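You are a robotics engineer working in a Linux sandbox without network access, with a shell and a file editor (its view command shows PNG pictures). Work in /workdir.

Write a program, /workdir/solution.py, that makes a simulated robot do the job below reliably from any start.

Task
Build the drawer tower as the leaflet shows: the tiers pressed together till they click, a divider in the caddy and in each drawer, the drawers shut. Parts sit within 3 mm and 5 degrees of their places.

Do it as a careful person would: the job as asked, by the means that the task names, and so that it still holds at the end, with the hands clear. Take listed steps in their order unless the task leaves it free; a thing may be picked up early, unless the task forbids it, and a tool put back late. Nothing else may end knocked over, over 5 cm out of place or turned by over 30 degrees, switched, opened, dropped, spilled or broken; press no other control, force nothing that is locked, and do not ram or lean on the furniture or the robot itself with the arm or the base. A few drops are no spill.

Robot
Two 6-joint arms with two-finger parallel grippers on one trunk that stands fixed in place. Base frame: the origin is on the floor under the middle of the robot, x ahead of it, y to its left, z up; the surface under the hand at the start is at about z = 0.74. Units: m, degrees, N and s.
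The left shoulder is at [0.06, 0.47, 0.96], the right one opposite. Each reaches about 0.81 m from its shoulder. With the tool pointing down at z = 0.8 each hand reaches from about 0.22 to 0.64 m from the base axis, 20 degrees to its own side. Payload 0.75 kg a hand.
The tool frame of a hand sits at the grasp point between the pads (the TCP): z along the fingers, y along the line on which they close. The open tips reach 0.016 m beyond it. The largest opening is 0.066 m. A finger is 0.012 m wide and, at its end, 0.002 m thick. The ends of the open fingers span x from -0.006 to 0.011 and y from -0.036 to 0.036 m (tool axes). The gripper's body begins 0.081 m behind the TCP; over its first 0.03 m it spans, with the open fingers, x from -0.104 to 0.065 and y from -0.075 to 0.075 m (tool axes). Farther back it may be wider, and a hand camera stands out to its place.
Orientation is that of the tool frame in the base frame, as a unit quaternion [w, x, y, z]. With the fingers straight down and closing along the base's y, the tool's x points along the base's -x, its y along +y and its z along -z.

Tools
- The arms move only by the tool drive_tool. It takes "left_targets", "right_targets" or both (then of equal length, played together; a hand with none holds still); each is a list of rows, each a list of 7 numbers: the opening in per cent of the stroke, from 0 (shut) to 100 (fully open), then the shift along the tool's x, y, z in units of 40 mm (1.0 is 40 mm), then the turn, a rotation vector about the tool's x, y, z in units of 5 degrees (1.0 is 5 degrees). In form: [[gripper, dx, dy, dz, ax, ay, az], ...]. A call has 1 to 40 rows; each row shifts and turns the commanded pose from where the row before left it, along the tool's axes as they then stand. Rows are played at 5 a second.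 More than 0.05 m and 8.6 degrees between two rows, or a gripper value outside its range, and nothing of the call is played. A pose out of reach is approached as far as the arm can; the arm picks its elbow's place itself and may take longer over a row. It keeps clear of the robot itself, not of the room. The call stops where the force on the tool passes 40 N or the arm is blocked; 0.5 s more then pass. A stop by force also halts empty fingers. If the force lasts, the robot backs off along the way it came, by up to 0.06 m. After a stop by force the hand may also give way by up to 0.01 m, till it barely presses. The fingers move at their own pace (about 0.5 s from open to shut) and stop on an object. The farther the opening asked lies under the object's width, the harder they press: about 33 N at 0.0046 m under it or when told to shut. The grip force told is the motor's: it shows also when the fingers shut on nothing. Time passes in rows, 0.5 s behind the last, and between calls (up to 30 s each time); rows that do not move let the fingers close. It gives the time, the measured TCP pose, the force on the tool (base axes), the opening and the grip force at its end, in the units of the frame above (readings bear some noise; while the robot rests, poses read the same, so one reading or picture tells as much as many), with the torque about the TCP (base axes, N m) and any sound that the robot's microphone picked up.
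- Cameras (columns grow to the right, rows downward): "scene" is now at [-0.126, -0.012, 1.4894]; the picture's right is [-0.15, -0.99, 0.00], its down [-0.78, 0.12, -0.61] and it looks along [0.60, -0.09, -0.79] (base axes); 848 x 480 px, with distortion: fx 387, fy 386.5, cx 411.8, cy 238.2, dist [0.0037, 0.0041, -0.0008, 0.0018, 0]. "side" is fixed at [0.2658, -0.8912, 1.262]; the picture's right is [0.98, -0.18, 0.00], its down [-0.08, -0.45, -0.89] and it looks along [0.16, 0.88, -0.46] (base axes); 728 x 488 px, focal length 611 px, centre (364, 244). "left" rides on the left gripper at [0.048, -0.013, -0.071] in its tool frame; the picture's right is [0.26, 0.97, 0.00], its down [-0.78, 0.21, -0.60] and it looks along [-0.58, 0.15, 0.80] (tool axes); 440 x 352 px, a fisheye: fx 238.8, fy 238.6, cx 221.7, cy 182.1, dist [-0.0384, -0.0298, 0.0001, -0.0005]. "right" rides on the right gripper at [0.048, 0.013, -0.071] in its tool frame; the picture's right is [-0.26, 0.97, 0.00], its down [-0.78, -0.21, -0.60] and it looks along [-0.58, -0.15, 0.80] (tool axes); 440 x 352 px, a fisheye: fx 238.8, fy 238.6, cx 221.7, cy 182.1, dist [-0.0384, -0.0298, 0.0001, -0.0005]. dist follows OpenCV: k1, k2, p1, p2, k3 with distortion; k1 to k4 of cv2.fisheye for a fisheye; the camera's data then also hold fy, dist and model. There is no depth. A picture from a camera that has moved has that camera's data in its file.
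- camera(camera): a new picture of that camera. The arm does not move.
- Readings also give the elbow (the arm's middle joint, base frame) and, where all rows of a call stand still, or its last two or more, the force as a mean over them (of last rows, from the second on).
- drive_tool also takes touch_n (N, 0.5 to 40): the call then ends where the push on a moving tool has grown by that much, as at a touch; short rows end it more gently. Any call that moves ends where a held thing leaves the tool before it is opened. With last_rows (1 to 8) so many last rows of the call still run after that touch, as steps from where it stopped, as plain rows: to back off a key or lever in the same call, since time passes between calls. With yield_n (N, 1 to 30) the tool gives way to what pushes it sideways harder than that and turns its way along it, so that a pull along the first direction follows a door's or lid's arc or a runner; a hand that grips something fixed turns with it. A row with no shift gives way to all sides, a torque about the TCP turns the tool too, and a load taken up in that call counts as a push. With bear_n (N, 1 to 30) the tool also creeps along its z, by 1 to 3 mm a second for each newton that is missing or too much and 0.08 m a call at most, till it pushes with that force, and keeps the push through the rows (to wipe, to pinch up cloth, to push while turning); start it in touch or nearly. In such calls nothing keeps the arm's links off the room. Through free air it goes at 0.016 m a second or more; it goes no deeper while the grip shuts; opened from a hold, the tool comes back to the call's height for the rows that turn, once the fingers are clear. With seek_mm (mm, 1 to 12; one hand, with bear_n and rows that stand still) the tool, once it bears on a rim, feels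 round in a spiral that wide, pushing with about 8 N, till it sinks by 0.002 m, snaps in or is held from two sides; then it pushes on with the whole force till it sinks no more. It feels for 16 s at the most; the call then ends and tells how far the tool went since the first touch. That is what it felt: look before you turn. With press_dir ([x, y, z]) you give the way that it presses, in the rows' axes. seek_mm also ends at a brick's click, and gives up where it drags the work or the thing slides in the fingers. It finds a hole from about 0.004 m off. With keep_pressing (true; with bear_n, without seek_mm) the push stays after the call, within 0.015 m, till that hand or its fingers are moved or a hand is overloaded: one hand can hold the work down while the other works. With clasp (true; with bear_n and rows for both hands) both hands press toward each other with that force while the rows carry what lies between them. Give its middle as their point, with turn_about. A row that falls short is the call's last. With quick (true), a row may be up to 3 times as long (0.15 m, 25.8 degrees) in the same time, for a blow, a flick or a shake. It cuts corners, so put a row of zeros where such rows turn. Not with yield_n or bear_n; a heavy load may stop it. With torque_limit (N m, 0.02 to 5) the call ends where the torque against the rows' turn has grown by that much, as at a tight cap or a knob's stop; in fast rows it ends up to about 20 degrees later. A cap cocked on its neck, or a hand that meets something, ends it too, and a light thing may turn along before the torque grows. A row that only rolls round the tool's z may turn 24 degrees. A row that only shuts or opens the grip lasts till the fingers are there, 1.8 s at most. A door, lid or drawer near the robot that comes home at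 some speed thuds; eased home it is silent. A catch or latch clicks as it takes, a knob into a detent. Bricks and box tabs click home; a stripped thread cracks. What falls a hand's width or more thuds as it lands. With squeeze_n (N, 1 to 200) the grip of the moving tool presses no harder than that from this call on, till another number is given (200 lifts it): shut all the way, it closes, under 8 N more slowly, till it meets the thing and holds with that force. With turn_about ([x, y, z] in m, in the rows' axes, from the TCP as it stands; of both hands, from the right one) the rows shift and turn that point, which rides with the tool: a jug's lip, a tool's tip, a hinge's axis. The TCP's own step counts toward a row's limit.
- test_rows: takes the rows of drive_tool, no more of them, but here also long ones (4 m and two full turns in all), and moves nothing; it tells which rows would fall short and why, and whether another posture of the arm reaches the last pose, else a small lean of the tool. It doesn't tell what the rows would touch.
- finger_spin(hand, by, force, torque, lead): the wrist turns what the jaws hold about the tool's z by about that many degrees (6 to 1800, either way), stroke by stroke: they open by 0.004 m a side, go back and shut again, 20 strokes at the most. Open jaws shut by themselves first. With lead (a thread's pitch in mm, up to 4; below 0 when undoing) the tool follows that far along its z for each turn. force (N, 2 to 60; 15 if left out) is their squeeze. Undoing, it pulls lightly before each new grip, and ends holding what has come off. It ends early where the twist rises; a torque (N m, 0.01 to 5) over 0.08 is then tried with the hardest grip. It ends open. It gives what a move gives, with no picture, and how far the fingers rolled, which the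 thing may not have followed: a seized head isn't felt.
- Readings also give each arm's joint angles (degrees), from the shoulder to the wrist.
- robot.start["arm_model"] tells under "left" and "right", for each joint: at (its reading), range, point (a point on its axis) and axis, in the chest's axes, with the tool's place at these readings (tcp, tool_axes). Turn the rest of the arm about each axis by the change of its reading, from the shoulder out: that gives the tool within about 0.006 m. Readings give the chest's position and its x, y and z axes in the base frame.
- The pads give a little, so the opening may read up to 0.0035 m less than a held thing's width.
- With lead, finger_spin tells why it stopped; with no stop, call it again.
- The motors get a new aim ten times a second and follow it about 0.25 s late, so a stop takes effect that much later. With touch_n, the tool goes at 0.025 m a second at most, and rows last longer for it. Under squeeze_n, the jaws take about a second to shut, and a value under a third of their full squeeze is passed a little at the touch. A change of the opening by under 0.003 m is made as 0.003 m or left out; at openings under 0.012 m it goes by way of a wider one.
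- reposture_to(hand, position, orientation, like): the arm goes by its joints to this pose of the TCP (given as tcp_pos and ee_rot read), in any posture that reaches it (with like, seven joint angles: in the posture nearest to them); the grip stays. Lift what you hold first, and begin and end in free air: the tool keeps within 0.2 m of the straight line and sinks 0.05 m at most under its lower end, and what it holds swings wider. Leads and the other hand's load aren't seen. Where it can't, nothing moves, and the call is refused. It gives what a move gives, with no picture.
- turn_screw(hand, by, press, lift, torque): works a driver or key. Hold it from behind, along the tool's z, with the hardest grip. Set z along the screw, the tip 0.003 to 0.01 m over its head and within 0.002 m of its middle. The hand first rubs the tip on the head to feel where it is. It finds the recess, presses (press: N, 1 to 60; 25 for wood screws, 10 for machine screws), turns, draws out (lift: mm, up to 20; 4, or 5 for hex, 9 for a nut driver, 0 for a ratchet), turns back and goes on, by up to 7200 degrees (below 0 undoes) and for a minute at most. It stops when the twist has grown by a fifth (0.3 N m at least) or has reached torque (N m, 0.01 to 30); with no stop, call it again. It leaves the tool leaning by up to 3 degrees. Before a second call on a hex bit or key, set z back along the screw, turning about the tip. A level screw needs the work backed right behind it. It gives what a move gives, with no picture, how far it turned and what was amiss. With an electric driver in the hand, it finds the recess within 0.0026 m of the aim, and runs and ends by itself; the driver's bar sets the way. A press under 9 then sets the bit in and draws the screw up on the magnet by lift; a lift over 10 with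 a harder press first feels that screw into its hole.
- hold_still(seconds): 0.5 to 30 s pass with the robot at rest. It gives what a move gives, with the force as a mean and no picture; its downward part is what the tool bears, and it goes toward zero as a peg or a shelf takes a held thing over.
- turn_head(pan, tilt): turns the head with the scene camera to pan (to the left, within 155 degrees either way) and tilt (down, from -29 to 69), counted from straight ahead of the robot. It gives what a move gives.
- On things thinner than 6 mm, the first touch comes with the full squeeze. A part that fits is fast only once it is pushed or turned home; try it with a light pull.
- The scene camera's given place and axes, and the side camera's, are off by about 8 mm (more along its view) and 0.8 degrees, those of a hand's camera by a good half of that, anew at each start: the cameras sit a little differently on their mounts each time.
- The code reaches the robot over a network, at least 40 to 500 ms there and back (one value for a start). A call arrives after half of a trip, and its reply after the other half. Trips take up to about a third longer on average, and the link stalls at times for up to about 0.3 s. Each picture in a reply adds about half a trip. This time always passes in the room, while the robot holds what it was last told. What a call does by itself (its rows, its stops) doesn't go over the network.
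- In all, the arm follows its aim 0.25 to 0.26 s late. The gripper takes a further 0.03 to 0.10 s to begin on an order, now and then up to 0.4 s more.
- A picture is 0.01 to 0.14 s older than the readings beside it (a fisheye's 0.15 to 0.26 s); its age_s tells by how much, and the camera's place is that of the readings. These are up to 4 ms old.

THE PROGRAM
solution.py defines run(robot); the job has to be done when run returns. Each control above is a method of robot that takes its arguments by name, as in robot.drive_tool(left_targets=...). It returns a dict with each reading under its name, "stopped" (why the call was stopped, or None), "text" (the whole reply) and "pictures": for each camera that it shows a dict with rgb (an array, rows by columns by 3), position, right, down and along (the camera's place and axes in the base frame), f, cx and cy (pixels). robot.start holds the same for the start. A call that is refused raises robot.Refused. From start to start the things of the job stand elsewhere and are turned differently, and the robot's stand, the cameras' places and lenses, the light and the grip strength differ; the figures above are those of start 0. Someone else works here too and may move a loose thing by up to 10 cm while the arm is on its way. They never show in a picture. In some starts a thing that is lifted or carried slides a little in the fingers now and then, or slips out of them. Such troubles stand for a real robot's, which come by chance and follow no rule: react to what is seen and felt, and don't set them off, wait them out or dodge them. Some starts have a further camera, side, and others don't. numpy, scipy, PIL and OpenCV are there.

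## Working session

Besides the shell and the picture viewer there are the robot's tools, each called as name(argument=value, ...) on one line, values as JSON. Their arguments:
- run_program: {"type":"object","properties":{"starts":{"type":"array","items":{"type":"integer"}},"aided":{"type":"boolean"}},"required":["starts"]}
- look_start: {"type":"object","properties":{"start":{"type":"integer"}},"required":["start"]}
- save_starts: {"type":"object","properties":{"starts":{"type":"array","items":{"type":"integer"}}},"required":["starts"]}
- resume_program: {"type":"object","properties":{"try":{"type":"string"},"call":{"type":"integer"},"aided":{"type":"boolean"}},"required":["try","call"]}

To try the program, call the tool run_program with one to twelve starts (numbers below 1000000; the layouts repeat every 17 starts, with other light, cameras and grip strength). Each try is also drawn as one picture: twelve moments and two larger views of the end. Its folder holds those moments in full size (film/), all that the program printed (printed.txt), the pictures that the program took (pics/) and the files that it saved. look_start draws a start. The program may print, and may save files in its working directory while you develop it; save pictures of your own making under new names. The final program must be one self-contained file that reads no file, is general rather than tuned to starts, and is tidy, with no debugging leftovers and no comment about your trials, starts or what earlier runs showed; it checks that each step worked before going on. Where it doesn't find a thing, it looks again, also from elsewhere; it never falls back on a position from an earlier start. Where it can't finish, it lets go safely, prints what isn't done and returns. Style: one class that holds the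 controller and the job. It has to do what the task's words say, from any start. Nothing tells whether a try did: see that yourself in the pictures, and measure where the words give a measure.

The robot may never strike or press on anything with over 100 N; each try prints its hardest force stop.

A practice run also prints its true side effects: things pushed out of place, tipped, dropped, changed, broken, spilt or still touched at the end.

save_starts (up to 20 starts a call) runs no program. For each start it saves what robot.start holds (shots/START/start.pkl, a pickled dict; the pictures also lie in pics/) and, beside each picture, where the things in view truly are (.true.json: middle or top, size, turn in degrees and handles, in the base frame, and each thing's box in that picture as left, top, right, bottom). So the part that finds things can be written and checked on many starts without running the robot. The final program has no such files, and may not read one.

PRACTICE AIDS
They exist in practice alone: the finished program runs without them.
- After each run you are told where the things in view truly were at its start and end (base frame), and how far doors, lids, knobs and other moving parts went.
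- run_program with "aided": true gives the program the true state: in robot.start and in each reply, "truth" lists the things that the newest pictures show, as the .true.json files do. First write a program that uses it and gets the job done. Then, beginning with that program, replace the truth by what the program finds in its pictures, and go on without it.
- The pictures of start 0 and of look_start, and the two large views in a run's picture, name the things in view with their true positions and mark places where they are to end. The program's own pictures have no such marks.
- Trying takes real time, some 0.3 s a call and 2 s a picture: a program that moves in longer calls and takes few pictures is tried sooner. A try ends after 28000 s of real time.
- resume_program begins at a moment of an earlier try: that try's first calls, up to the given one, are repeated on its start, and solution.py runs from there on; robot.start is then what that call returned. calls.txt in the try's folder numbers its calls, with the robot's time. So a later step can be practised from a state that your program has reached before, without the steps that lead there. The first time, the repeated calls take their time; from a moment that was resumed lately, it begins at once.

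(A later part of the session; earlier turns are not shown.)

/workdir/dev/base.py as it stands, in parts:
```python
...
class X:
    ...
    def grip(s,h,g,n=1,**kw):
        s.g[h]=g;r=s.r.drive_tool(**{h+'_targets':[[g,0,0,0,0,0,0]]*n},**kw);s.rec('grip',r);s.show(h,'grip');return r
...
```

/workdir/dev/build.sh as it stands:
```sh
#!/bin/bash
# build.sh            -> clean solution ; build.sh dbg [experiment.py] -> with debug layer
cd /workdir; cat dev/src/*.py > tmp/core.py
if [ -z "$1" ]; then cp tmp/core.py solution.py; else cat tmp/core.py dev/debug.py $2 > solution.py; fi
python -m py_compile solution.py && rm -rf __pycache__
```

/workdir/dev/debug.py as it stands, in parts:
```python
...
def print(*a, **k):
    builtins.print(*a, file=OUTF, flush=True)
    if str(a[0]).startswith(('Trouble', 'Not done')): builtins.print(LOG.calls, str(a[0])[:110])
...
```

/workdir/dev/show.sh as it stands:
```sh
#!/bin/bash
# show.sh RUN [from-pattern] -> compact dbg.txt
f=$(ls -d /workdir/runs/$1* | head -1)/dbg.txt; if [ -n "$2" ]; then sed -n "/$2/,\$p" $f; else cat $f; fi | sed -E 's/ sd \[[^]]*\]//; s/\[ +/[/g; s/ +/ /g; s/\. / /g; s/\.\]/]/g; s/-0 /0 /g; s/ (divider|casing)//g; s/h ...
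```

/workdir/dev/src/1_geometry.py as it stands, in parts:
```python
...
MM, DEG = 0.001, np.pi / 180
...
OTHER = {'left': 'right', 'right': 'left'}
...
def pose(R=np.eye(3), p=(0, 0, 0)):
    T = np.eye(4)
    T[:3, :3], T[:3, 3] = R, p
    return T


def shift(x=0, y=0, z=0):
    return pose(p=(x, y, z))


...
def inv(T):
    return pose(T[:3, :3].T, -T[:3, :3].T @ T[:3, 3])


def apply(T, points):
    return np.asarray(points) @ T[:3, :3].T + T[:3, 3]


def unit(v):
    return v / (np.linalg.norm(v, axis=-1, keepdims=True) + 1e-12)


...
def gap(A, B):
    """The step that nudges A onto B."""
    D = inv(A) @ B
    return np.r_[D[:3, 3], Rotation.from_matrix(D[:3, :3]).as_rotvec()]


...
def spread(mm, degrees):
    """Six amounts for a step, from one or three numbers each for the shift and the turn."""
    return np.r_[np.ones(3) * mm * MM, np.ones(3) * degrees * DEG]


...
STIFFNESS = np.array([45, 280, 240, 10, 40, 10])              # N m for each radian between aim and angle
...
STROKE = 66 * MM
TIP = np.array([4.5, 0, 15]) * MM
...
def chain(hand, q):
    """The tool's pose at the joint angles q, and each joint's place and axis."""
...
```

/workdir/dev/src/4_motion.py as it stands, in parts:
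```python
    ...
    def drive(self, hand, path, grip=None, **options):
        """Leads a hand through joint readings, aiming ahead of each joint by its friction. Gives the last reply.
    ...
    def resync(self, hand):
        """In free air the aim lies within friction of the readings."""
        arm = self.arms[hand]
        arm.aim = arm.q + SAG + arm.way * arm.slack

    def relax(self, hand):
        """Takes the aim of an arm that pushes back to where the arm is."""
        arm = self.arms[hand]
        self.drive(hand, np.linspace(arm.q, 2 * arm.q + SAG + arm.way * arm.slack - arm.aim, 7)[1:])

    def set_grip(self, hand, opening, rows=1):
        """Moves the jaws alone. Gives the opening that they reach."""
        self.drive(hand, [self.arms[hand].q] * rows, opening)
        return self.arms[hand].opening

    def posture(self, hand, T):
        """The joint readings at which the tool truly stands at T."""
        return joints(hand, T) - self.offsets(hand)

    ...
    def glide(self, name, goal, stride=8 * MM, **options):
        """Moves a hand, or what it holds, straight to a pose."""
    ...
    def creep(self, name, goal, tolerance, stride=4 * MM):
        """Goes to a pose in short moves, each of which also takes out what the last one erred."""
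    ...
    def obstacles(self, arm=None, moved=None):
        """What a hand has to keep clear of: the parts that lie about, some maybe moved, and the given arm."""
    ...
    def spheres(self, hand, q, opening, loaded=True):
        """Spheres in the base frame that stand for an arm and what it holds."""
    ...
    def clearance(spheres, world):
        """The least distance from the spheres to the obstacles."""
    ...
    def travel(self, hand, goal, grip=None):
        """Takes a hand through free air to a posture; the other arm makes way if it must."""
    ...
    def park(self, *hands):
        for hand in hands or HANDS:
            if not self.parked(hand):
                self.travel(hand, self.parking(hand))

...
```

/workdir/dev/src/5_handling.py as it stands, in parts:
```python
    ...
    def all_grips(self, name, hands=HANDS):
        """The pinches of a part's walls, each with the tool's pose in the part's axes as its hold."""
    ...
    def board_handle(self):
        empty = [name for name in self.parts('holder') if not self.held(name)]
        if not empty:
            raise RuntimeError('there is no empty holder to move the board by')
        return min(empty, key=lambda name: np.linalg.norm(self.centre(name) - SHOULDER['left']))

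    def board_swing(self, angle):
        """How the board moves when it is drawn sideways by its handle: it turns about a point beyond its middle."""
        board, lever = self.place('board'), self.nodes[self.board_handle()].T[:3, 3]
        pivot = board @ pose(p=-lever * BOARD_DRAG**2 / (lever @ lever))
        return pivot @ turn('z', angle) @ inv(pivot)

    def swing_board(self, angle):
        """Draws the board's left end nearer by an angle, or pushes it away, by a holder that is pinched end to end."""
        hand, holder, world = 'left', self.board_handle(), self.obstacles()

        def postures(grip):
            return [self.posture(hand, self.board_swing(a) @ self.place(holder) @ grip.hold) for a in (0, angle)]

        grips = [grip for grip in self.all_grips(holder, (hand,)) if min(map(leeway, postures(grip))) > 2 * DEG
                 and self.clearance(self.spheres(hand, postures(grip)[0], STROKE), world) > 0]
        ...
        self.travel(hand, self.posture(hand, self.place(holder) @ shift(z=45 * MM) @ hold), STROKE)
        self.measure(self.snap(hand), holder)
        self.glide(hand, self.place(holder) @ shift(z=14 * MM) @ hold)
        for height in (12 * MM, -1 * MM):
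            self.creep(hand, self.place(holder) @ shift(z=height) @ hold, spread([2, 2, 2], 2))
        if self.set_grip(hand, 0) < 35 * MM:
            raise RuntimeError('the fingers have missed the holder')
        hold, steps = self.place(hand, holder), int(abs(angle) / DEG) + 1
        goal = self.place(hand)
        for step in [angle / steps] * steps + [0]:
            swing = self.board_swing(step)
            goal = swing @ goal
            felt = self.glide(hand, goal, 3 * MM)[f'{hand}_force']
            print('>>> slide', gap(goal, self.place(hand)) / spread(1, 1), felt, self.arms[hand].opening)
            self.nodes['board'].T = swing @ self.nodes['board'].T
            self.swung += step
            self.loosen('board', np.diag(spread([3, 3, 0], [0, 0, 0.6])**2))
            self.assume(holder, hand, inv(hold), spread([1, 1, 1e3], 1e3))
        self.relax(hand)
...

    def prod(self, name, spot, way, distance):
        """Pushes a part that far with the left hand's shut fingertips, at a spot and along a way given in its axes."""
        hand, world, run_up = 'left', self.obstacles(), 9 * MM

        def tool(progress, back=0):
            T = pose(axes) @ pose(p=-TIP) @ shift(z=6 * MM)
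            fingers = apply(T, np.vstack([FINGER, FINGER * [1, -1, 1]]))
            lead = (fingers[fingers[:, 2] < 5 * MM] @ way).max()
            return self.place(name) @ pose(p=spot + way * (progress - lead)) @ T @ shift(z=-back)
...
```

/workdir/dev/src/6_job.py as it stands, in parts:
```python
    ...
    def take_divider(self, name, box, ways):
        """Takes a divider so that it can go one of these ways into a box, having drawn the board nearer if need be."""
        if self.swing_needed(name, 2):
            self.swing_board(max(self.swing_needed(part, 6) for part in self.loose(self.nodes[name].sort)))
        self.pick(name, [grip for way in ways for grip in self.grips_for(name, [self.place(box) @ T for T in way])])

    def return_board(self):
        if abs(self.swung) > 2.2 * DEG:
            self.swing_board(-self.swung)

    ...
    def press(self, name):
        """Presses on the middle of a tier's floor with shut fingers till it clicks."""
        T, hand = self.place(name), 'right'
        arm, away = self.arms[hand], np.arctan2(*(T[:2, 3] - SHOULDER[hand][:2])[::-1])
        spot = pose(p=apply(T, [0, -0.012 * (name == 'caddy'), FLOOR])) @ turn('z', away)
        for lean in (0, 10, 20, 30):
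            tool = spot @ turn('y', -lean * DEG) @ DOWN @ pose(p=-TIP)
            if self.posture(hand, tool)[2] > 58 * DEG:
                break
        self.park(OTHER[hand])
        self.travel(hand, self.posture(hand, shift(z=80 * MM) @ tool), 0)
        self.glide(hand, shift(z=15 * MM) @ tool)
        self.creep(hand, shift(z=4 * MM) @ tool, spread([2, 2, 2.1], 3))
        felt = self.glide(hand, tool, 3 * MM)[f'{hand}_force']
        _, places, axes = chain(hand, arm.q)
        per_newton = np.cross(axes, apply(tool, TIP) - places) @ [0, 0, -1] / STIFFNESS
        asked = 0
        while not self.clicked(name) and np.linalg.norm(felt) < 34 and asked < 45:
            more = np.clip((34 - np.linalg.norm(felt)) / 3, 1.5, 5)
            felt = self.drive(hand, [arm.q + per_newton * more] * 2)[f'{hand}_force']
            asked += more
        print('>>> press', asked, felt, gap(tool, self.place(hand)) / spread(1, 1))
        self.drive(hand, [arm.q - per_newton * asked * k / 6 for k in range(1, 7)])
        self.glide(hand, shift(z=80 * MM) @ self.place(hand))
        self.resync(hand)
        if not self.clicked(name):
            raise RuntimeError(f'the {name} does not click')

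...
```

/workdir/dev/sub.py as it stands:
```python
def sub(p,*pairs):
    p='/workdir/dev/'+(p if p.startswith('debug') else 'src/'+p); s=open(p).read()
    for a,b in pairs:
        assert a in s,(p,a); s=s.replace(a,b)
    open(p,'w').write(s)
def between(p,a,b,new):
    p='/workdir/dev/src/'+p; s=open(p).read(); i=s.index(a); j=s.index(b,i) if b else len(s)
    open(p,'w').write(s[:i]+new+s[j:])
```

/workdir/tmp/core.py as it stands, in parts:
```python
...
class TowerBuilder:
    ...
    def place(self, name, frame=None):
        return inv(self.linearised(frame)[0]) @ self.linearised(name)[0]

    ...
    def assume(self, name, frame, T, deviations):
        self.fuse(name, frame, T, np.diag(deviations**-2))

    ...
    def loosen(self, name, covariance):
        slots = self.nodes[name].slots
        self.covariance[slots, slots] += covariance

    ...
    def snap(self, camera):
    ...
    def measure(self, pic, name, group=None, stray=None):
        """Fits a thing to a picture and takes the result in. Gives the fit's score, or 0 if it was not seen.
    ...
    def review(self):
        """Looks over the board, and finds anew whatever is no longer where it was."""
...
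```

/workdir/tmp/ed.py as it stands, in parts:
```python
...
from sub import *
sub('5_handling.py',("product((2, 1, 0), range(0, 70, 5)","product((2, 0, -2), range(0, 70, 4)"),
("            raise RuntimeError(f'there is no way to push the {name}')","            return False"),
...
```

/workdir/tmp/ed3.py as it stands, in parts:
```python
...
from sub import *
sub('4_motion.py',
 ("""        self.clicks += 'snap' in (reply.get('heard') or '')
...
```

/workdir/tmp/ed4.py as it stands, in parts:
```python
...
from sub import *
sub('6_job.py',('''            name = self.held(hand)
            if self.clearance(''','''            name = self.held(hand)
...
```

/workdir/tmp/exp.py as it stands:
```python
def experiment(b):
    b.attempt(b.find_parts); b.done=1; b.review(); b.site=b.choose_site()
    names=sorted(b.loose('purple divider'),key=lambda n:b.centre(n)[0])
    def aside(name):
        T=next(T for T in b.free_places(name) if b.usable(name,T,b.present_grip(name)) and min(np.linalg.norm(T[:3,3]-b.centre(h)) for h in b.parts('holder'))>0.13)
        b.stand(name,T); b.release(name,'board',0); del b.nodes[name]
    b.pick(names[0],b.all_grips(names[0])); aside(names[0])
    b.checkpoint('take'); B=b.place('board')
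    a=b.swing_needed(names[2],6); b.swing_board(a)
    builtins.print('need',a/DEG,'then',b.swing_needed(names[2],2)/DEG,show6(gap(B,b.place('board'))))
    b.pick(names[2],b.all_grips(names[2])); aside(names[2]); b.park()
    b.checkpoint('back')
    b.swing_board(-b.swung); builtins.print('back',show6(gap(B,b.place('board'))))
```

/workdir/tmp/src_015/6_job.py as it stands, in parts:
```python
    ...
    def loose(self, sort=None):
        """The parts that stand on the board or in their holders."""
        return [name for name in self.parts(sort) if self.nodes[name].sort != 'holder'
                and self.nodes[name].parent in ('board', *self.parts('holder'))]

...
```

run_program(starts=[70,72,79,80], aided=true)

```text
start 70: the program ran to its end; ended at 247 s after 122 calls; force stops 1, the hardest at 43 N; side effects: tower board is still touched; picture: runs/039_start70/film.png
truly, at the start (base frame, m): small cream drawer middle [0.378, 0.095, 0.773], turned -124.0 degrees; low purple divider middle [0.536, 0.103, 0.767], turned -104.0 degrees; small cream drawer middle [0.465, 0.338, 0.773], turned 25.0 degrees; low purple divider middle [0.582, 0.092, 0.767], turned -104.0 degrees; small cream drawer middle [0.613, 0.228, 0.773], turned -102.0 degrees; low purple divider middle [0.629, 0.08, 0.767], turned -104.0 degrees; tall yellow divider middle [0.51, -0.21, 0.776], turned -104.0 degrees; pink casing middle [0.286, -0.363, 0.778], turned -122.0 degrees; teal casing middle [0.326, -0.151, 0.778], turned 170.0 degrees; white brush caddy middle [0.5, -0.425, 0.786], turned -144.0 degrees; grey work board middle [0.46, -0.038, 0.752], turned -104.0 degrees; white casing middle [0.504, -0.049, 0.778], turned -104.0 degrees
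truly, at the end (base frame, m): small cream drawer middle [0.321, 0.109, 0.773], turned -117.0 degrees; low purple divider middle [0.372, 0.239, 0.754], turned -100.0 degrees; small cream drawer middle [0.385, 0.358, 0.773], turned 32.0 degrees; low purple divider middle [0.517, 0.132, 0.767], turned -96.0 degrees; small cream drawer middle [0.545, 0.264, 0.773], turned -96.0 degrees; low purple divider middle [0.43, 0.266, 0.754], turned -91.0 degrees; tall yellow divider middle [0.486, -0.176, 0.776], turned -96.0 degrees; pink casing middle [0.285, -0.356, 0.778], turned -114.0 degrees; teal casing middle [0.296, -0.141, 0.778], turned 178.0 degrees; white brush caddy middle [0.503, -0.401, 0.785], turned -139.0 degrees; white casing middle [0.462, -0.019, 0.778], turned -97.0 degrees; grey work board middle [0.413, -0.01, 0.752], turned -96.0 degrees
need 7.0 then 0.0 [-13.4 -49.2   0.1   0.    0.    6.9]
RuntimeError: the left arm stopped: stopped in row 4 (left hand): the force on the tool passed its limit at 43 N (the readings are from after the stop); the commanded pose is now the measured one

start 72: the program ran to its end; ended at 284 s after 122 calls; force stops 1, the hardest at 40 N; side effects: tower board is still touched; picture: runs/039_start72/film.png
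truly, at the start (base frame, m): small cream drawer middle [0.431, 0.183, 0.773], turned -89.0 degrees; low purple divider middle [0.553, 0.169, 0.767], turned -92.0 degrees; small cream drawer middle [0.426, 0.362, 0.773], turned 139.0 degrees; low purple divider middle [0.601, 0.167, 0.767], turned -92.0 degrees; small cream drawer middle [0.591, 0.404, 0.77], turned -169.0 degrees; low purple divider middle [0.649, 0.165, 0.767], turned -92.0 degrees; tall yellow divider middle [0.59, -0.143, 0.776], turned -92.0 degrees; pink casing middle [0.383, -0.272, 0.778], turned -178.0 degrees; teal casing middle [0.405, -0.03, 0.778], turned -69.0 degrees; white brush caddy middle [0.582, -0.323, 0.786], turned -144.0 degrees; grey work board middle [0.507, 0.016, 0.752], turned -92.0 degrees; white casing middle [0.552, 0.014, 0.778], turned -92.0 degrees
truly, at the end (base frame, m): small cream drawer middle [0.4, 0.187, 0.773], turned -86.0 degrees; low purple divider middle [0.457, 0.299, 0.754], turned -88.0 degrees; small cream drawer middle [0.389, 0.366, 0.773], turned 141.0 degrees; low purple divider middle [0.567, 0.181, 0.768], turned -89.0 degrees; small cream drawer middle [0.558, 0.43, 0.768], turned -179.0 degrees; low purple divider middle [0.493, 0.309, 0.754], turned -76.0 degrees; tall yellow divider middle [0.575, -0.129, 0.776], turned -89.0 degrees; pink casing middle [0.377, -0.269, 0.778], turned -175.0 degrees; teal casing middle [0.384, -0.027, 0.778], turned -66.0 degrees; white brush caddy middle [0.578, -0.309, 0.786], turned -141.0 degrees; white casing middle [0.529, 0.025, 0.778], turned -89.0 degrees; grey work board middle [0.482, 0.025, 0.752], turned -89.0 degrees; drawer tower leaflet middle [0.883, 0.098, 0.873], turned -106.0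 degrees; towel middle [0.87, 0.452, 0.766], its own corners [[0.872, 0.359, 0.743], [0.931, 0.444, 0.743], [0.927, 0.562, 0.743], [0.813, 0.377, 0.773]], 20% lying open
need 4.0 then 0.0 [ -8.2 -29.1  -0.    0.    0.    4.1]
RuntimeError: the left arm stopped: stopped in row 3 (left hand): the force on the tool passed its limit at 40 N (the readings are from after the stop); the commanded pose is now the measured one

start 79: the program ran to its end; ended at 296 s after 119 calls; force stops 1, the hardest at 40 N; side effects: tower board is still touched; picture: runs/039_start79/film.png
truly, at the start (base frame, m): small cream drawer middle [0.415, 0.148, 0.773], turned 171.0 degrees; low purple divider middle [0.564, 0.112, 0.767], turned -102.0 degrees; small cream drawer middle [0.484, 0.336, 0.773], turned -157.0 degrees; low purple divider middle [0.611, 0.102, 0.767], turned -102.0 degrees; small cream drawer middle [0.616, 0.248, 0.773], turned -14.0 degrees; low purple divider middle [0.658, 0.092, 0.767], turned -102.0 degrees; tall yellow divider middle [0.549, -0.202, 0.776], turned -102.0 degrees; pink casing middle [0.385, -0.339, 0.778], turned 108.0 degrees; teal casing middle [0.396, -0.095, 0.778], turned 159.0 degrees; white brush caddy middle [0.543, -0.415, 0.786], turned -103.0 degrees; grey work board middle [0.493, -0.032, 0.752], turned -102.0 degrees; white casing middle [0.537, -0.041, 0.778], turned -102.0 degrees
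truly, at the end (base frame, m): small cream drawer middle [0.347, 0.161, 0.773], turned 178.0 degrees; low purple divider middle [0.393, 0.231, 0.754], turned -23.0 degrees; small cream drawer middle [0.397, 0.356, 0.773], turned -150.0 degrees; low purple divider middle [0.54, 0.144, 0.768], turned -94.0 degrees; small cream drawer middle [0.54, 0.284, 0.773], turned -8.0 degrees; low purple divider middle [0.459, 0.277, 0.754], turned -116.0 degrees; tall yellow divider middle [0.522, -0.165, 0.776], turned -94.0 degrees; pink casing middle [0.38, -0.323, 0.779], turned 116.0 degrees; teal casing middle [0.356, -0.08, 0.778], turned 168.0 degrees; white brush caddy middle [0.547, -0.378, 0.787], turned -96.0 degrees; grey work board middle [0.442, -0.003, 0.752], turned -94.0 degrees; white casing middle [0.491, -0.009, 0.779], turned -94.0 degrees; drawer tower leaflet middle [0.894, -0.013, 0.873], turned -102.0 degrees
need 7.499999999999999 then 0.0 [-16.6 -64.9   0.4   0.   -0.    8.5]
RuntimeError: the left arm stopped: stopped in row 4 (left hand): the force on the tool passed its limit at 40 N (the readings are from after the stop); the commanded pose is now the measured one

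start 80: the program ran to its end; ended at 256 s after 121 calls; force stops 1, the hardest at 40 N; side effects: tower board is still touched; picture: runs/039_start80/film.png
truly, at the start (base frame, m): small cream drawer middle [0.404, 0.088, 0.773], turned 56.0 degrees; low purple divider middle [0.558, 0.138, 0.767], turned -97.0 degrees; small cream drawer middle [0.439, 0.363, 0.773], turned -150.0 degrees; low purple divider middle [0.606, 0.132, 0.767], turned -97.0 degrees; small cream drawer middle [0.623, 0.354, 0.772], turned 149.0 degrees; low purple divider middle [0.654, 0.126, 0.767], turned -97.0 degrees; tall yellow divider middle [0.569, -0.176, 0.776], turned -97.0 degrees; pink casing middle [0.34, -0.379, 0.776], turned 20.0 degrees; teal casing middle [0.473, -0.217, 0.778], turned -178.0 degrees; white brush caddy middle [0.636, -0.334, 0.785], turned 106.0 degrees; grey work board middle [0.499, -0.011, 0.752], turned -97.0 degrees; white casing middle [0.544, -0.017, 0.778], turned -97.0 degrees
truly, at the end (base frame, m): small cream drawer middle [0.357, 0.095, 0.773], turned 62.0 degrees; low purple divider middle [0.387, 0.237, 0.754], turned -86.0 degrees; small cream drawer middle [0.371, 0.372, 0.773], turned -145.0 degrees; low purple divider middle [0.546, 0.161, 0.767], turned -91.0 degrees; small cream drawer middle [0.557, 0.388, 0.772], turned 153.0 degrees; low purple divider middle [0.474, 0.285, 0.767], turned -76.0 degrees; tall yellow divider middle [0.545, -0.149, 0.776], turned -91.0 degrees; pink casing middle [0.34, -0.378, 0.776], turned 24.0 degrees; teal casing middle [0.454, -0.199, 0.778], turned -171.0 degrees; white brush caddy middle [0.632, -0.302, 0.784], turned 109.0 degrees; white casing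 middle [0.506, 0.005, 0.778], turned -92.0 degrees; grey work board middle [0.456, 0.009, 0.752], turned -91.0 degrees; drawer tower leaflet middle [0.895, 0.018, 0.873], turned -108.0 degrees
need 6.0 then 0.0 [-13.1 -41.6   0.4  -0.   -0.    5.6]
RuntimeError: the left arm stopped: stopped in row 4 (left hand): the force on the tool passed its limit at 40 N (the readings are from after the stop); the commanded pose is now the measured one
```

```bash
cd /workdir; for s in 70 79; do W=130 dev/show.sh 039_start$s '== take' | grep -v '^- c\|drawer\|pink\|teal' ; done; grep -h '>>> slide' runs/039_start{72,80}/dbg.txt | cut -c1-110
```

```text
== take: call 59 t 139.4
 c61 p21 f75 left H-purple 2: ok 0.63/77 s1 [-0.5 -1 2.2 -0.3 0.1 0.1] 
>>> slide [-1.75 -0.36 1.1 0.12 -0.06 0.11] [17.3, -15.3, -11.4] 0.0499
>>> slide [-0.01 0.54 0.06 0.17 -0.04 0.02] [17.0, -14.2, -11.1] 0.0499
>>> slide [-1.1 0.2 0.46 0.04 -0.08 0.08] [17.1, -14.8, -10.3] 0.0499
>>> slide [-0.57 0.62 0.01 -0.06 -0.12 -0.1 ] [17.0, -13.3, -11.5] 0.0499
>>> slide [-0.9 1.19 -0.13 -0.13 -0.15 -0.18] [16.6, -14.2, -10.6] 0.0499
>>> slide [-0.95 1.66 -0.17 -0.2 -0.21 -0.25] [15.9, -14.1, -11.2] 0.0499
>>> slide [-3.19 1.41 1.31 -0.32 -0.08 -0.19] [17.0, -12.6, -9.6] 0.0499
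>>> slide [-2.14 2.57 0.75 -0.03 0.01 -0.28] [15.4, -8.2, -9.0] 0.0499
>>> slide [-1.92 2.82 0.17 -0.32 -0.14 -0.41] [10.2, -2.3, 3.4] 0.0499
 c81 p22 f76 left H-purple 2: ok 0.64/75 s1 [-0.9 -1.8 0.6 -0.2 0 0.6] 
 c83 p23 f77 scene white: ok 0.81/41 s3 [2.7 5.8 0.2 0.2 0 0 ] 
 c83 p23 f79 scene caddy: ok 0.53/44 s5 [9.6 4.8 0.4 -0.2 0.3 -1.1] T [4.5 2.8 2.8] 2.3 1.0/11
 c85 p24 f84 left purple 3: ok 0.65/16 s4 [-0.7 6.6 -4.2 1.6 -0.3 1.2] T [7.8 2.8 -0.1] 0.9 0.6/0
 c87 p25 f85 left purple 3: ok 0.81/29 s3 [-0.3 2.7 -3.1 0.6 -0.2 -0.1] T [7.4 2.9 0 ] 0.8 0.8/0
== back: call 109 t 228.1
 c111 p26 f86 left H-purple 2: ok 0.63/80 s6 [2.5 2.5 1.5 0.1 0.1 0.6] 
 !! 122 ['stopped in row 4 (left hand): the force on the tool passed its limit at 43 N (the readings are from after the stop); the
~~~~~~~~~~~~~~^^^^^^^^^^^^
 File "solution.py", line 1309, in swing_board
 felt = self.glide(hand, goal, 3 * MM)[f'{hand}_force']
 ~~~~~~~~~~^^^^^^^^^^^^^^^^^^^^
 File "solution.py", line 1023, in glide
 return self.drive(hand, path, **options)
 ~~~~~~~~~~^^^^^^^^^^^^^^^^^^^^^^^
 File "solution.py", line 1983, in drive
 r = super().drive(hand, path, *a, **k)
 File "solution.py", line 978, in drive
 raise RuntimeError(f'the {hand} arm stopped: {reply["stopped"]}')
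RuntimeError: the left arm stopped: stopped in row 4 (left hand): the force on the tool passed its limit at 43 N (the readings are

== end: call 122 t 247.2
cpu 19.780489847000002 pics 27
== take: call 60 t 170.2
 c63 p22 f82 left H-purple 2: ok 0.67/82 s2 [-1.4 2.6 0.8 0 0.4 -0.3] 
>>> slide [-3.8 -2.34 3.04 0.57 -0.42 0.61] [17.8, -15.3, -11.6] 0.0499
>>> slide [2.06 -1 -0.21 -0.21 -0.24 0.18] [18.0, -15.1, -13.2] 0.0499
>>> slide [0.93 -1.27 -0.46 0.19 -0.02 0.06] [16.4, -13.4, -13.0] 0.0499
>>> slide [1.61 -0.79 -1.38 0.27 0.43 -0.25] [11.1, -10.2, -11.9] 0.0499
>>> slide [-0.22 -1.48 0.42 0.28 -0.12 -0.27] [15.8, -13.6, -14.5] 0.0499
>>> slide [1.36 -0.91 -0.87 -0.12 0.14 -0.51] [11.6, -11.5, -14.0] 0.0499
>>> slide [0.26 -1 0.02 0.22 -0.08 -0.41] [15.0, -16.7, -15.1] 0.0499
>>> slide [-0.26 -1.08 0.33 0.1 -0.05 -0.51] [13.6, -16.6, -14.5] 0.0499
>>> slide [0.74 -0.35 -0.49 0.07 0.17 -0.62] [13.4, -16.6, -15.6] 0.0499
 c83 p23 f83 left H-purple 2: ok 0.67/81 s2 [-1.8 -1.1 -0.1 -0.1 0.2 1.4] 
 c85 p24 f84 scene white: ok 0.81/39 s3 [1.9 6.6 0.3 0.1 0.1 0.2] 
 c85 p24 f85 scene caddy: ok 0.72/48 s0 [-0.5 0.3 0.4 0 0 -1 ] T [-3.8 -0.8 -1.9] -0.0 0.3/0
 c87 p25 f91 left purple 3: ok 0.68/20 s5 [0.5 7.4 -4.5 2.2 -0.4 0.2] T [2 3.1 -0.1] 0.2 0.9/0
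 c89 p26 f92 left purple 3: ok 0.81/29 s0 [-0.1 0.4 -0.3 0.1 0 0 ] T [1.9 3.1 -0.1] 0.2 0.9/0
== back: call 110 t 277.4
 c112 p27 f93 left H-purple 2: ok 0.73/70 s2 [-0.1 1 2.1 0.1 0.2 0.3] 
 !! 119 ['stopped in row 4 (left hand): the force on the tool passed its limit at 40 N (the readings are from after the stop); the
~~~~~~~~~~~~~~^^^^^^^^^^^^
 File "solution.py", line 1309, in swing_board
 felt = self.glide(hand, goal, 3 * MM)[f'{hand}_force']
 ~~~~~~~~~~^^^^^^^^^^^^^^^^^^^^
 File "solution.py", line 1023, in glide
 return self.drive(hand, path, **options)
 ~~~~~~~~~~^^^^^^^^^^^^^^^^^^^^^^^
 File "solution.py", line 1983, in drive
 r = super().drive(hand, path, *a, **k)
 File "solution.py", line 978, in drive
 raise RuntimeError(f'the {hand} arm stopped: {reply["stopped"]}')
RuntimeError: the left arm stopped: stopped in row 4 (left hand): the force on the tool passed its limit at 40 N (the readings are

== end: call 119 t 295.3
cpu 21.482587658 pics 28
>>> slide [-3.93 -1.39  3.32  0.42 -0.24  0.28] [19.0, -12.2, -13.6] 0.05
>>> slide [ 1.91  1.07 -0.36  0.18 -0.11 -0.22] [18.0, -12.6, -15.5] 0.05
>>> slide [-0.8   0.39  1.    0.06 -0.34 -0.25] [18.4, -13.2, -15.4] 0.05
>>> slide [ 0.01  1.42  0.07  0.    0.12 -0.28] [17.9, -11.3, -14.0] 0.05
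>>> slide [-0.98  1.66  0.53 -0.51  0.07 -0.26] [17.1, -10.2, -14.2] 0.05
>>> slide [-0.53  1.49 -0.16 -0.12 -0.18 -0.28] [17.1, -13.3, -13.3] 0.05
>>> slide [-2.69 -0.63  1.99  0.32 -0.52  0.38] [20.4, -15.2, -10.3] 0.05
>>> slide [-0.22  0.28  1.83  0.31  0.03  0.43] [17.1, -11.9, -11.7] 0.05
>>> slide [ 0.67  0.67  0.41 -0.25  0.21  0.27] [17.0, -12.6, -11.2] 0.05
>>> slide [-0.13  0.87  0.59 -0.18 -0.03  0.24] [18.8, -12.9, -11.8] 0.05
>>> slide [ 0.68  1.69 -0.13 -0.03  0.01  0.06] [17.5, -13.6, -12.1] 0.05
>>> slide [-0.53  1.89  0.56 -0.22 -0.08  0.01] [17.2, -13.7, -12.7] 0.05
>>> slide [-1.01  2.24  0.78 -0.29  0.17 -0.09] [17.6, -10.7, -11.9] 0.05
>>> slide [-0.93  2.3   0.71 -0.29  0.06 -0.09] [16.5, -10.2, -10.4] 0.05
```

```bash
cd /workdir; cat > tmp/e.py <<'EOF'
import sys; sys.path.insert(0,'dev')
from sub import *
sub('4_motion.py',("    def relax(self, hand):",'''    def bear(self, hand, force):
        """Adds a force to what the fingertips exert on a thing that they touch. Gives the force that is then read."""
        arm = self.arms[hand]
        T, places, axes = chain(hand, arm.q)
        return self.drive(hand, [arm.q + np.cross(axes, apply(T, TIP) - places) @ force / STIFFNESS] * 2)[f'{hand}_force']

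    def relax(self, hand):'''))
sub('5_handling.py',("""        goal = self.place(hand)
        for step in [angle / steps] * steps + [0]:""","""        goal = self.place(hand)
        self.bear(hand, 12 * unit((self.board_swing(angle / steps) @ goal - goal)[:3, 3]) + [0, 0, 7 if angle < 0 else 4])
        for step in [angle / steps] * steps + [0]:"""))
EOF
python tmp/e.py; sed -i 's/^    b.pick(names\[2\].*//' tmp/exp.py; dev/build.sh dbg tmp/exp.py
```

```text
(no output)
```

run_program(starts=[87,89,96], aided=true)

```text
start 87: the program ran to its end; ended at 208 s after 94 calls; force stops 1, the hardest at 40 N; side effects: tower board is still touched; picture: runs/040_start87/film.png
truly, at the start (base frame, m): small cream drawer middle [0.378, 0.095, 0.773], turned -124.0 degrees; low purple divider middle [0.536, 0.103, 0.767], turned -104.0 degrees; small cream drawer middle [0.465, 0.338, 0.773], turned 25.0 degrees; low purple divider middle [0.582, 0.092, 0.767], turned -104.0 degrees; small cream drawer middle [0.613, 0.228, 0.773], turned -102.0 degrees; low purple divider middle [0.629, 0.08, 0.767], turned -104.0 degrees; tall yellow divider middle [0.51, -0.21, 0.776], turned -104.0 degrees; pink casing middle [0.286, -0.363, 0.778], turned -122.0 degrees; teal casing middle [0.326, -0.151, 0.778], turned 170.0 degrees; white brush caddy middle [0.5, -0.425, 0.786], turned -144.0 degrees; grey work board middle [0.46, -0.038, 0.752], turned -104.0 degrees; white casing middle [0.504, -0.049, 0.778], turned -104.0 degrees
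truly, at the end (base frame, m): small cream drawer middle [0.355, 0.101, 0.773], turned -122.0 degrees; low purple divider middle [0.396, 0.198, 0.754], turned -104.0 degrees; small cream drawer middle [0.436, 0.346, 0.773], turned 27.0 degrees; low purple divider middle [0.55, 0.11, 0.767], turned -100.0 degrees; small cream drawer middle [0.589, 0.241, 0.773], turned -100.0 degrees; low purple divider middle [0.597, 0.099, 0.767], turned -100.0 degrees; tall yellow divider middle [0.498, -0.195, 0.776], turned -100.0 degrees; pink casing middle [0.285, -0.36, 0.778], turned -118.0 degrees; teal casing middle [0.311, -0.146, 0.778], turned 173.0 degrees; white brush caddy middle [0.498, -0.421, 0.785], turned -143.0 degrees; white casing middle [0.486, -0.037, 0.778], turned -101.0 degrees; grey work board middle [0.437, -0.024, 0.752], turned -100.0 degrees; drawer tower leaflet middle [0.831, -0.169, 0.873], turned -121.0 degrees; towel middle [0.902, 0.318, 0.766], its own corners [[0.886, 0.226, 0.743], [0.961, 0.298, 0.743], [0.98, 0.414, 0.743], [0.832, 0.255, 0.773]], 20% lying open
need 7.0 then 0.0 [-10.4 -51.2   0.5  -0.    0.    7. ]
RuntimeError: the left arm stopped: stopped in row 4 (left hand): the force on the tool passed its limit at 40 N (the readings are from after the stop); the commanded pose is now the measured one

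start 89: the program ran to its end; ended at 231 s after 101 calls; force stops 0; side effects: none; picture: runs/040_start89/film.png
truly, at the start (base frame, m): small cream drawer middle [0.431, 0.183, 0.773], turned -89.0 degrees; low purple divider middle [0.553, 0.169, 0.767], turned -92.0 degrees; small cream drawer middle [0.426, 0.362, 0.773], turned 139.0 degrees; low purple divider middle [0.601, 0.167, 0.767], turned -92.0 degrees; small cream drawer middle [0.591, 0.404, 0.77], turned -169.0 degrees; low purple divider middle [0.649, 0.165, 0.767], turned -92.0 degrees; tall yellow divider middle [0.59, -0.143, 0.776], turned -92.0 degrees; pink casing middle [0.383, -0.272, 0.778], turned -178.0 degrees; teal casing middle [0.405, -0.03, 0.778], turned -69.0 degrees; white brush caddy middle [0.582, -0.323, 0.786], turned -144.0 degrees; grey work board middle [0.507, 0.016, 0.752], turned -92.0 degrees; white casing middle [0.552, 0.014, 0.778], turned -92.0 degrees
truly, at the end (base frame, m): small cream drawer middle [0.438, 0.182, 0.773], turned -90.0 degrees; low purple divider middle [0.484, 0.285, 0.754], turned -91.0 degrees; small cream drawer middle [0.437, 0.361, 0.773], turned 138.0 degrees; low purple divider middle [0.603, 0.164, 0.767], turned -93.0 degrees; small cream drawer middle [0.594, 0.429, 0.768], turned -163.0 degrees; low purple divider middle [0.651, 0.161, 0.767], turned -93.0 degrees; tall yellow divider middle [0.591, -0.145, 0.776], turned -93.0 degrees; pink casing middle [0.383, -0.272, 0.778], turned -179.0 degrees; teal casing middle [0.407, -0.031, 0.778], turned -70.0 degrees; white brush caddy middle [0.581, -0.325, 0.786], turned -145.0 degrees; towel middle [0.87, 0.452, 0.766], its own corners [[0.872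, 0.359, 0.743], [0.931, 0.444, 0.743], [0.927, 0.562, 0.743], [0.813, 0.377, 0.773]], 20% lying open
need 3.5 then 0.0 [ -6.9 -27.   -0.2   0.   -0.    3.3]
back [-2.3  0.4 -0.2  0.  -0.  -0.7]

start 96: the program ran to its end; ended at 210 s after 96 calls; force stops 1, the hardest at 40 N; side effects: tower board is still touched; picture: runs/040_start96/film.png
truly, at the start (base frame, m): small cream drawer middle [0.415, 0.148, 0.773], turned 171.0 degrees; low purple divider middle [0.564, 0.112, 0.767], turned -102.0 degrees; small cream drawer middle [0.484, 0.336, 0.773], turned -157.0 degrees; low purple divider middle [0.611, 0.102, 0.767], turned -102.0 degrees; small cream drawer middle [0.616, 0.248, 0.773], turned -14.0 degrees; low purple divider middle [0.658, 0.092, 0.767], turned -102.0 degrees; tall yellow divider middle [0.549, -0.202, 0.776], turned -102.0 degrees; pink casing middle [0.385, -0.339, 0.778], turned 107.0 degrees; teal casing middle [0.396, -0.095, 0.778], turned 159.0 degrees; white brush caddy middle [0.543, -0.416, 0.786], turned -103.0 degrees; grey work board middle [0.493, -0.032, 0.752], turned -102.0 degrees; white casing middle [0.537, -0.041, 0.778], turned -102.0 degrees
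truly, at the end (base frame, m): small cream drawer middle [0.393, 0.155, 0.773], turned 173.0 degrees; low purple divider middle [0.466, 0.239, 0.754], turned -27.0 degrees; small cream drawer middle [0.458, 0.345, 0.773], turned -155.0 degrees; low purple divider middle [0.583, 0.119, 0.768], turned -99.0 degrees; small cream drawer middle [0.594, 0.26, 0.773], turned -13.0 degrees; low purple divider middle [0.629, 0.11, 0.768], turned -99.0 degrees; tall yellow divider middle [0.536, -0.188, 0.776], turned -99.0 degrees; pink casing middle [0.381, -0.331, 0.778], turned 111.0 degrees; teal casing middle [0.379, -0.086, 0.778], turned 162.0 degrees; white brush caddy middle [0.542, -0.401, 0.786], turned -101.0 degrees; white casing middle [0.521, -0.029, 0.778], turned -100.0 degrees; grey work board middle [0.472, -0.018, 0.752], turned -99.0 degrees; drawer tower leaflet middle [0.894, -0.013, 0.873], turned -102.0 degrees; towel middle [0.924, 0.338, 0.766], its own corners [[0.91, 0.246, 0.743], [0.983, 0.32, 0.743], [0.999, 0.437, 0.743], [0.856, 0.273, 0.773]], 20% lying open
need 7.499999999999999 then 0.0 [-13.2 -55.3   0.1   0.   -0.    7.6]
RuntimeError: the left arm stopped: stopped in row 5 (left hand): the force on the tool passed its limit at 40 N (the readings are from after the stop); the commanded pose is now the measured one
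```

```bash
cd /workdir; grep -h '>>> slide\|== back' runs/040_start{87,89,96}/dbg.txt | cut -c1-110
```

```text
>>> slide [ 1.31 -0.69 -1.63 -0.1   0.23 -0.32] [17.2, -11.8, -6.2] 0.0499
>>> slide [-0.4  -1.88 -0.65  0.2  -0.38 -0.17] [17.0, -10.1, -8.2] 0.0499
>>> slide [ 0.46 -2.2  -1.28 -0.21  0.02 -0.26] [17.4, -12.0, -7.8] 0.0499
>>> slide [-0.98 -2.59 -0.23  0.33 -0.2   0.06] [19.0, -15.9, -6.6] 0.0499
>>> slide [ 0.18 -1.66 -1.15  0.21  0.02 -0.23] [16.3, -13.3, -6.7] 0.0499
>>> slide [-0.11 -1.02 -0.82  0.3  -0.06 -0.24] [13.5, -8.7, -1.9] 0.0499
>>> slide [-0.28 -0.56 -0.86  0.06 -0.08 -0.5 ] [15.2, -11.9, -1.3] 0.0499
>>> slide [-1.83 -0.75 -0.04 -0.07 -0.04 -0.43] [17.9, -15.7, -0.9] 0.0499
>>> slide [-0.03  0.21 -1.05 -0.11 -0.16 -0.53] [16.6, -16.7, -0.5] 0.0499
== back: call 78 t 179.8
>>> slide [-8.51  1.51 -3.1  -0.23 -0.75  1.35] [-19.7, 12.5, 6.0] 0.0499
>>> slide [-6.68  1.82 -1.94 -0.23 -0.82 -0.4 ] [-19.5, 13.2, 10.0] 0.0499
>>> slide [-3.2   4.67  1.05 -0.49 -0.29 -0.84] [-21.3, 15.5, 13.4] 0.0499
>>> slide [-7.09  2.51  2.35  0.37 -0.22 -0.47] [-1.9, 1.2, -0.4] 0.0
>>> slide [-1.82  1.92 -4.14 -0.55 -0.37 -0.05] [-11.0, 12.1, 8.2] 0.0
>>> slide [-2.84  0.03 -4.18 -0.13 -0.11 -0.29] [-23.7, 19.5, 19.7] 0.0
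>>> slide [ 1.5  -1.33 -1.43 -0.51  0.33 -0.29] [20.5, -10.1, -6.3] 0.0501
>>> slide [-0.66 -1.87 -0.43  0.13 -0.35 -0.07] [19.7, -10.6, -7.3] 0.0498
>>> slide [ 1.67 -1.85 -2.07  0.3  -0.19 -0.21] [20.8, -12.1, -7.7] 0.0498
>>> slide [ 0.09 -3.02 -0.77  0.46 -0.   -0.01] [19.3, -14.4, -5.7] 0.0498
>>> slide [ 0.93 -2.47 -1.25  0.21 -0.15 -0.04] [18.0, -13.3, -6.9] 0.0498
== back: call 76 t 181.3
>>> slide [-2.83  1.58 -0.4  -0.33 -0.72  1.75] [-10.1, 6.2, -8.6] 0.0501
>>> slide [-0.47  2.75 -2.23 -0.33  0.08  1.3 ] [-18.6, 10.7, 1.6] 0.0501
>>> slide [-3.89  1.81 -0.06 -0.47 -0.02  1.18] [-21.5, 14.4, 3.1] 0.0501
>>> slide [-1.88  3.24 -1.45 -0.47 -0.21  0.54] [-23.8, 16.4, 7.1] 0.0501
>>> slide [-3.74  2.51  0.11 -0.28 -0.47  0.35] [-24.5, 16.4, 10.0] 0.0501
>>> slide [ 1.74 -1.08 -1.9  -0.3   0.54 -0.33] [19.3, -13.3, -6.2] 0.0499
>>> slide [ 0.17 -1.8  -1.54  0.11 -0.38 -0.32] [20.3, -14.7, -9.1] 0.0499
>>> slide [-0.8  -1.9  -0.65  0.39 -0.02 -0.22] [17.6, -13.9, -9.1] 0.0499
>>> slide [-0.99 -1.8  -0.46  0.16  0.04 -0.29] [17.3, -11.0, -1.5] 0.0499
>>> slide [ 0.75 -0.53 -2.09 -0.03 -0.08 -0.61] [17.3, -14.8, -1.6] 0.0499
>>> slide [-1.42 -0.79 -0.48  0.19 -0.32 -0.48] [14.9, -11.9, -2.3] 0.0499
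>>> slide [-0.76  0.06 -0.67 -0.17 -0.11 -0.61] [15.4, -12.2, -0.9] 0.0499
>>> slide [-1.39  0.5  -0.59 -0.01  0.05 -0.32] [16.8, -15.0, -0.1] 0.0499
>>> slide [-1.05  0.28 -0.43  0.19 -0.5  -0.5 ] [10.7, -7.9, 6.9] 0.0499
== back: call 81 t 184.6
>>> slide [ 9.69 -4.4  -2.62  0.28  1.15  0.89] [-17.2, 9.8, 9.9] 0.0499
>>> slide [ 4.37 -6.12 -2.26  0.68  0.24 -0.99] [-21.4, 15.0, 13.9] 0.0499
>>> slide [ 4.25 -6.34  2.67  0.53  0.1  -1.26] [-19.1, 12.6, 15.1] 0.0498
>>> slide [ 4.61 -5.46  2.66  0.41  0.26 -1.07] [-14.1, 13.7, 12.4] 0.0498
>>> slide [ 1.1  -6.45 -0.36  0.65 -0.05 -1.36] [-21.2, 20.1, 18.9] 0.0498
```

```bash
cd /workdir; cat > tmp/e.py <<'EOF'
import sys; sys.path.insert(0,'dev')
from sub import *
between('5_handling.py','    def swing_board','    def prod','''    def grasp_handle(self, hand, holder, angle):
        """Pinches a holder end to end. The more the elbow is bent, the less of the force limit goes to its friction."""
        def postures(grip):
            return [self.posture(hand, self.board_swing(a) @ self.place(holder) @ grip.hold) for a in (0, angle)]

        world = self.obstacles()
        grips = [grip for grip in self.all_grips(holder, (hand,)) if min(map(leeway, postures(grip))) > 2 * DEG
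                 and self.clearance(self.spheres(hand, postures(grip)[0], STROKE), world) > 0]
        if not grips:
            raise RuntimeError('there is no way to move the board')
        hold = max(grips, key=lambda grip: postures(grip)[0][2] - 0.1 * abs(postures(grip)[0][5])).hold
        self.park(OTHER[hand])
        self.travel(hand, self.posture(hand, self.place(holder) @ shift(z=45 * MM) @ hold), STROKE)
        self.measure(self.snap(hand), holder)
        self.glide(hand, self.place(holder) @ shift(z=14 * MM) @ hold)
        for height in (12 * MM, -1 * MM):
            self.creep(hand, self.place(holder) @ shift(z=height) @ hold, spread([2, 2, 2], 2))
        self.set_grip(hand, 0)

    def swing_board(self, angle):
        """Swings the board till its left end stands nearer by that angle than at first, lifting a little to ease it."""
        hand, holder, pressing = 'left', self.board_handle(), 0
        self.grasp_handle(hand, holder, angle - self.swung)
        hold = self.place(hand, holder)
        for _ in range(25):
            if abs(angle - self.swung) < 0.4 * DEG or self.arms[hand].opening < 35 * MM:
                break
            step, before = np.clip(angle - self.swung, -0.7 * DEG, 0.7 * DEG), self.place(hand)[:3, 3]
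            goal = self.board_swing(step) @ pose((self.place(holder) @ hold)[:3, :3], before)
            felt = self.glide(hand, shift(z=0.5 * MM * (pressing + 6)) @ goal, 3 * MM)[f'{hand}_force']
            pressing = felt[2]
            print('>>> slide', gap(goal, self.place(hand)) / spread(1, 1), felt, self.arms[hand].opening)
            way = (goal[:3, 3] - before)
            step *= (self.place(hand)[:3, 3] - before) @ way / (way @ way)
            self.nodes['board'].T = self.board_swing(step) @ self.nodes['board'].T
            self.swung += step
            self.loosen('board', np.diag(spread([3, 3, 0], [0, 0, 0.5])**2))
            self.assume(holder, hand, inv(hold), spread([1, 1, 1e3], 1e3))
        self.relax(hand)
        self.set_grip(hand, STROKE)
        self.glide(hand, shift(z=45 * MM) @ self.place(hand))
        self.resync(hand)
        for name in ('board', *self.loose()):
            if 'divider' not in name:
                self.loosen(name, np.diag(spread([5, 5, 0], [0, 0, 1])**2))
        self.measure(self.snap(hand), holder)
        self.review()
        if abs(angle - self.swung) > DEG:
            raise RuntimeError('the board does not come along')

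''')
sub('6_job.py',("self.swing_board(max(self.swing_needed","self.swing_board(self.swung + max(self.swing_needed"),
 ("self.swing_board(-self.swung)","self.swing_board(0)"),
 ("""        _, places, axes = chain(hand, arm.q)
        per_newton = np.cross(axes, apply(tool, TIP) - places) @ [0, 0, -1] / STIFFNESS
""","""        _, places, axes = chain(hand, arm.q)
        per_newton = np.cross(axes, apply(tool, TIP) - places) @ [0, 0, -1] / STIFFNESS
"""))
between('4_motion.py','    def bear','    def relax','')
EOF
python tmp/e.py; sed -i 's/b.swing_board(-b.swung)/b.swing_board(0)/' tmp/exp.py; dev/build.sh dbg tmp/exp.py
```

```text
(no output)
```

run_program(starts=[87,96], aided=true)

```text
start 87: the program ran to its end; ended at 236 s after 107 calls; force stops 0; side effects: none; picture: runs/041_start87/film.png
truly, at the start (base frame, m): small cream drawer middle [0.378, 0.095, 0.773], turned -124.0 degrees; low purple divider middle [0.536, 0.103, 0.767], turned -104.0 degrees; small cream drawer middle [0.465, 0.338, 0.773], turned 25.0 degrees; low purple divider middle [0.582, 0.092, 0.767], turned -104.0 degrees; small cream drawer middle [0.613, 0.228, 0.773], turned -102.0 degrees; low purple divider middle [0.629, 0.08, 0.767], turned -104.0 degrees; tall yellow divider middle [0.51, -0.21, 0.776], turned -104.0 degrees; pink casing middle [0.286, -0.363, 0.778], turned -122.0 degrees; teal casing middle [0.326, -0.151, 0.778], turned 170.0 degrees; white brush caddy middle [0.5, -0.425, 0.786], turned -144.0 degrees; grey work board middle [0.46, -0.038, 0.752], turned -104.0 degrees; white casing middle [0.504, -0.049, 0.778], turned -104.0 degrees
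truly, at the end (base frame, m): small cream drawer middle [0.386, 0.093, 0.773], turned -125.0 degrees; low purple divider middle [0.432, 0.187, 0.754], turned -107.0 degrees; small cream drawer middle [0.482, 0.333, 0.773], turned 24.0 degrees; low purple divider middle [0.583, 0.089, 0.767], turned -104.0 degrees; small cream drawer middle [0.627, 0.218, 0.773], turned -104.0 degrees; low purple divider middle [0.629, 0.076, 0.767], turned -104.0 degrees; tall yellow divider middle [0.51, -0.212, 0.776], turned -104.0 degrees; pink casing middle [0.286, -0.362, 0.778], turned -122.0 degrees; teal casing middle [0.327, -0.15, 0.778], turned 170.0 degrees; white brush caddy middle [0.496, -0.436, 0.786], turned -146.0 degrees
need 6.5 then 0.0 [-11.3 -45.1   0.4  -0.    0.    6.2]
back [-0.6  1.6  0.3 -0.   0.  -0.6]

start 96: the program ran to its end; ended at 204 s after 93 calls; force stops 1, the hardest at 40 N; side effects: tower board is still touched; picture: runs/041_start96/film.png
truly, at the start (base frame, m): small cream drawer middle [0.415, 0.148, 0.773], turned 171.0 degrees; low purple divider middle [0.564, 0.112, 0.767], turned -102.0 degrees; small cream drawer middle [0.484, 0.336, 0.773], turned -157.0 degrees; low purple divider middle [0.611, 0.102, 0.767], turned -102.0 degrees; small cream drawer middle [0.616, 0.248, 0.773], turned -14.0 degrees; low purple divider middle [0.658, 0.092, 0.767], turned -102.0 degrees; tall yellow divider middle [0.549, -0.202, 0.776], turned -102.0 degrees; pink casing middle [0.385, -0.339, 0.778], turned 107.0 degrees; teal casing middle [0.396, -0.095, 0.778], turned 159.0 degrees; white brush caddy middle [0.543, -0.416, 0.786], turned -103.0 degrees; grey work board middle [0.493, -0.032, 0.752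], turned -102.0 degrees; white casing middle [0.537, -0.041, 0.778], turned -102.0 degrees
truly, at the end (base frame, m): small cream drawer middle [0.345, 0.162, 0.773], turned 178.0 degrees; low purple divider middle [0.407, 0.253, 0.754], turned -22.0 degrees; small cream drawer middle [0.394, 0.357, 0.773], turned -150.0 degrees; low purple divider middle [0.536, 0.144, 0.768], turned -93.0 degrees; small cream drawer middle [0.537, 0.285, 0.773], turned -8.0 degrees; low purple divider middle [0.584, 0.139, 0.768], turned -93.0 degrees; tall yellow divider middle [0.52, -0.165, 0.776], turned -93.0 degrees; pink casing middle [0.379, -0.322, 0.779], turned 116.0 degrees; teal casing middle [0.354, -0.08, 0.778], turned 168.0 degrees; white brush caddy middle [0.545, -0.378, 0.787], turned -96.0 degrees; grey work board middle [0.439, -0.002, 0.752], turned -93.0 degrees; white casing middle [0.49, -0.009, 0.779], turned -95.0 degrees; drawer tower leaflet middle [0.894, -0.013, 0.873], turned -102.0 degrees
need 7.499999999999999 then 0.0 [-15.1 -56.3   0.1   0.    0.    7.8]
RuntimeError: the left arm stopped: stopped in row 3 (left hand): the force on the tool passed its limit at 40 N (the readings are from after the stop); the commanded pose is now the measured one
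```

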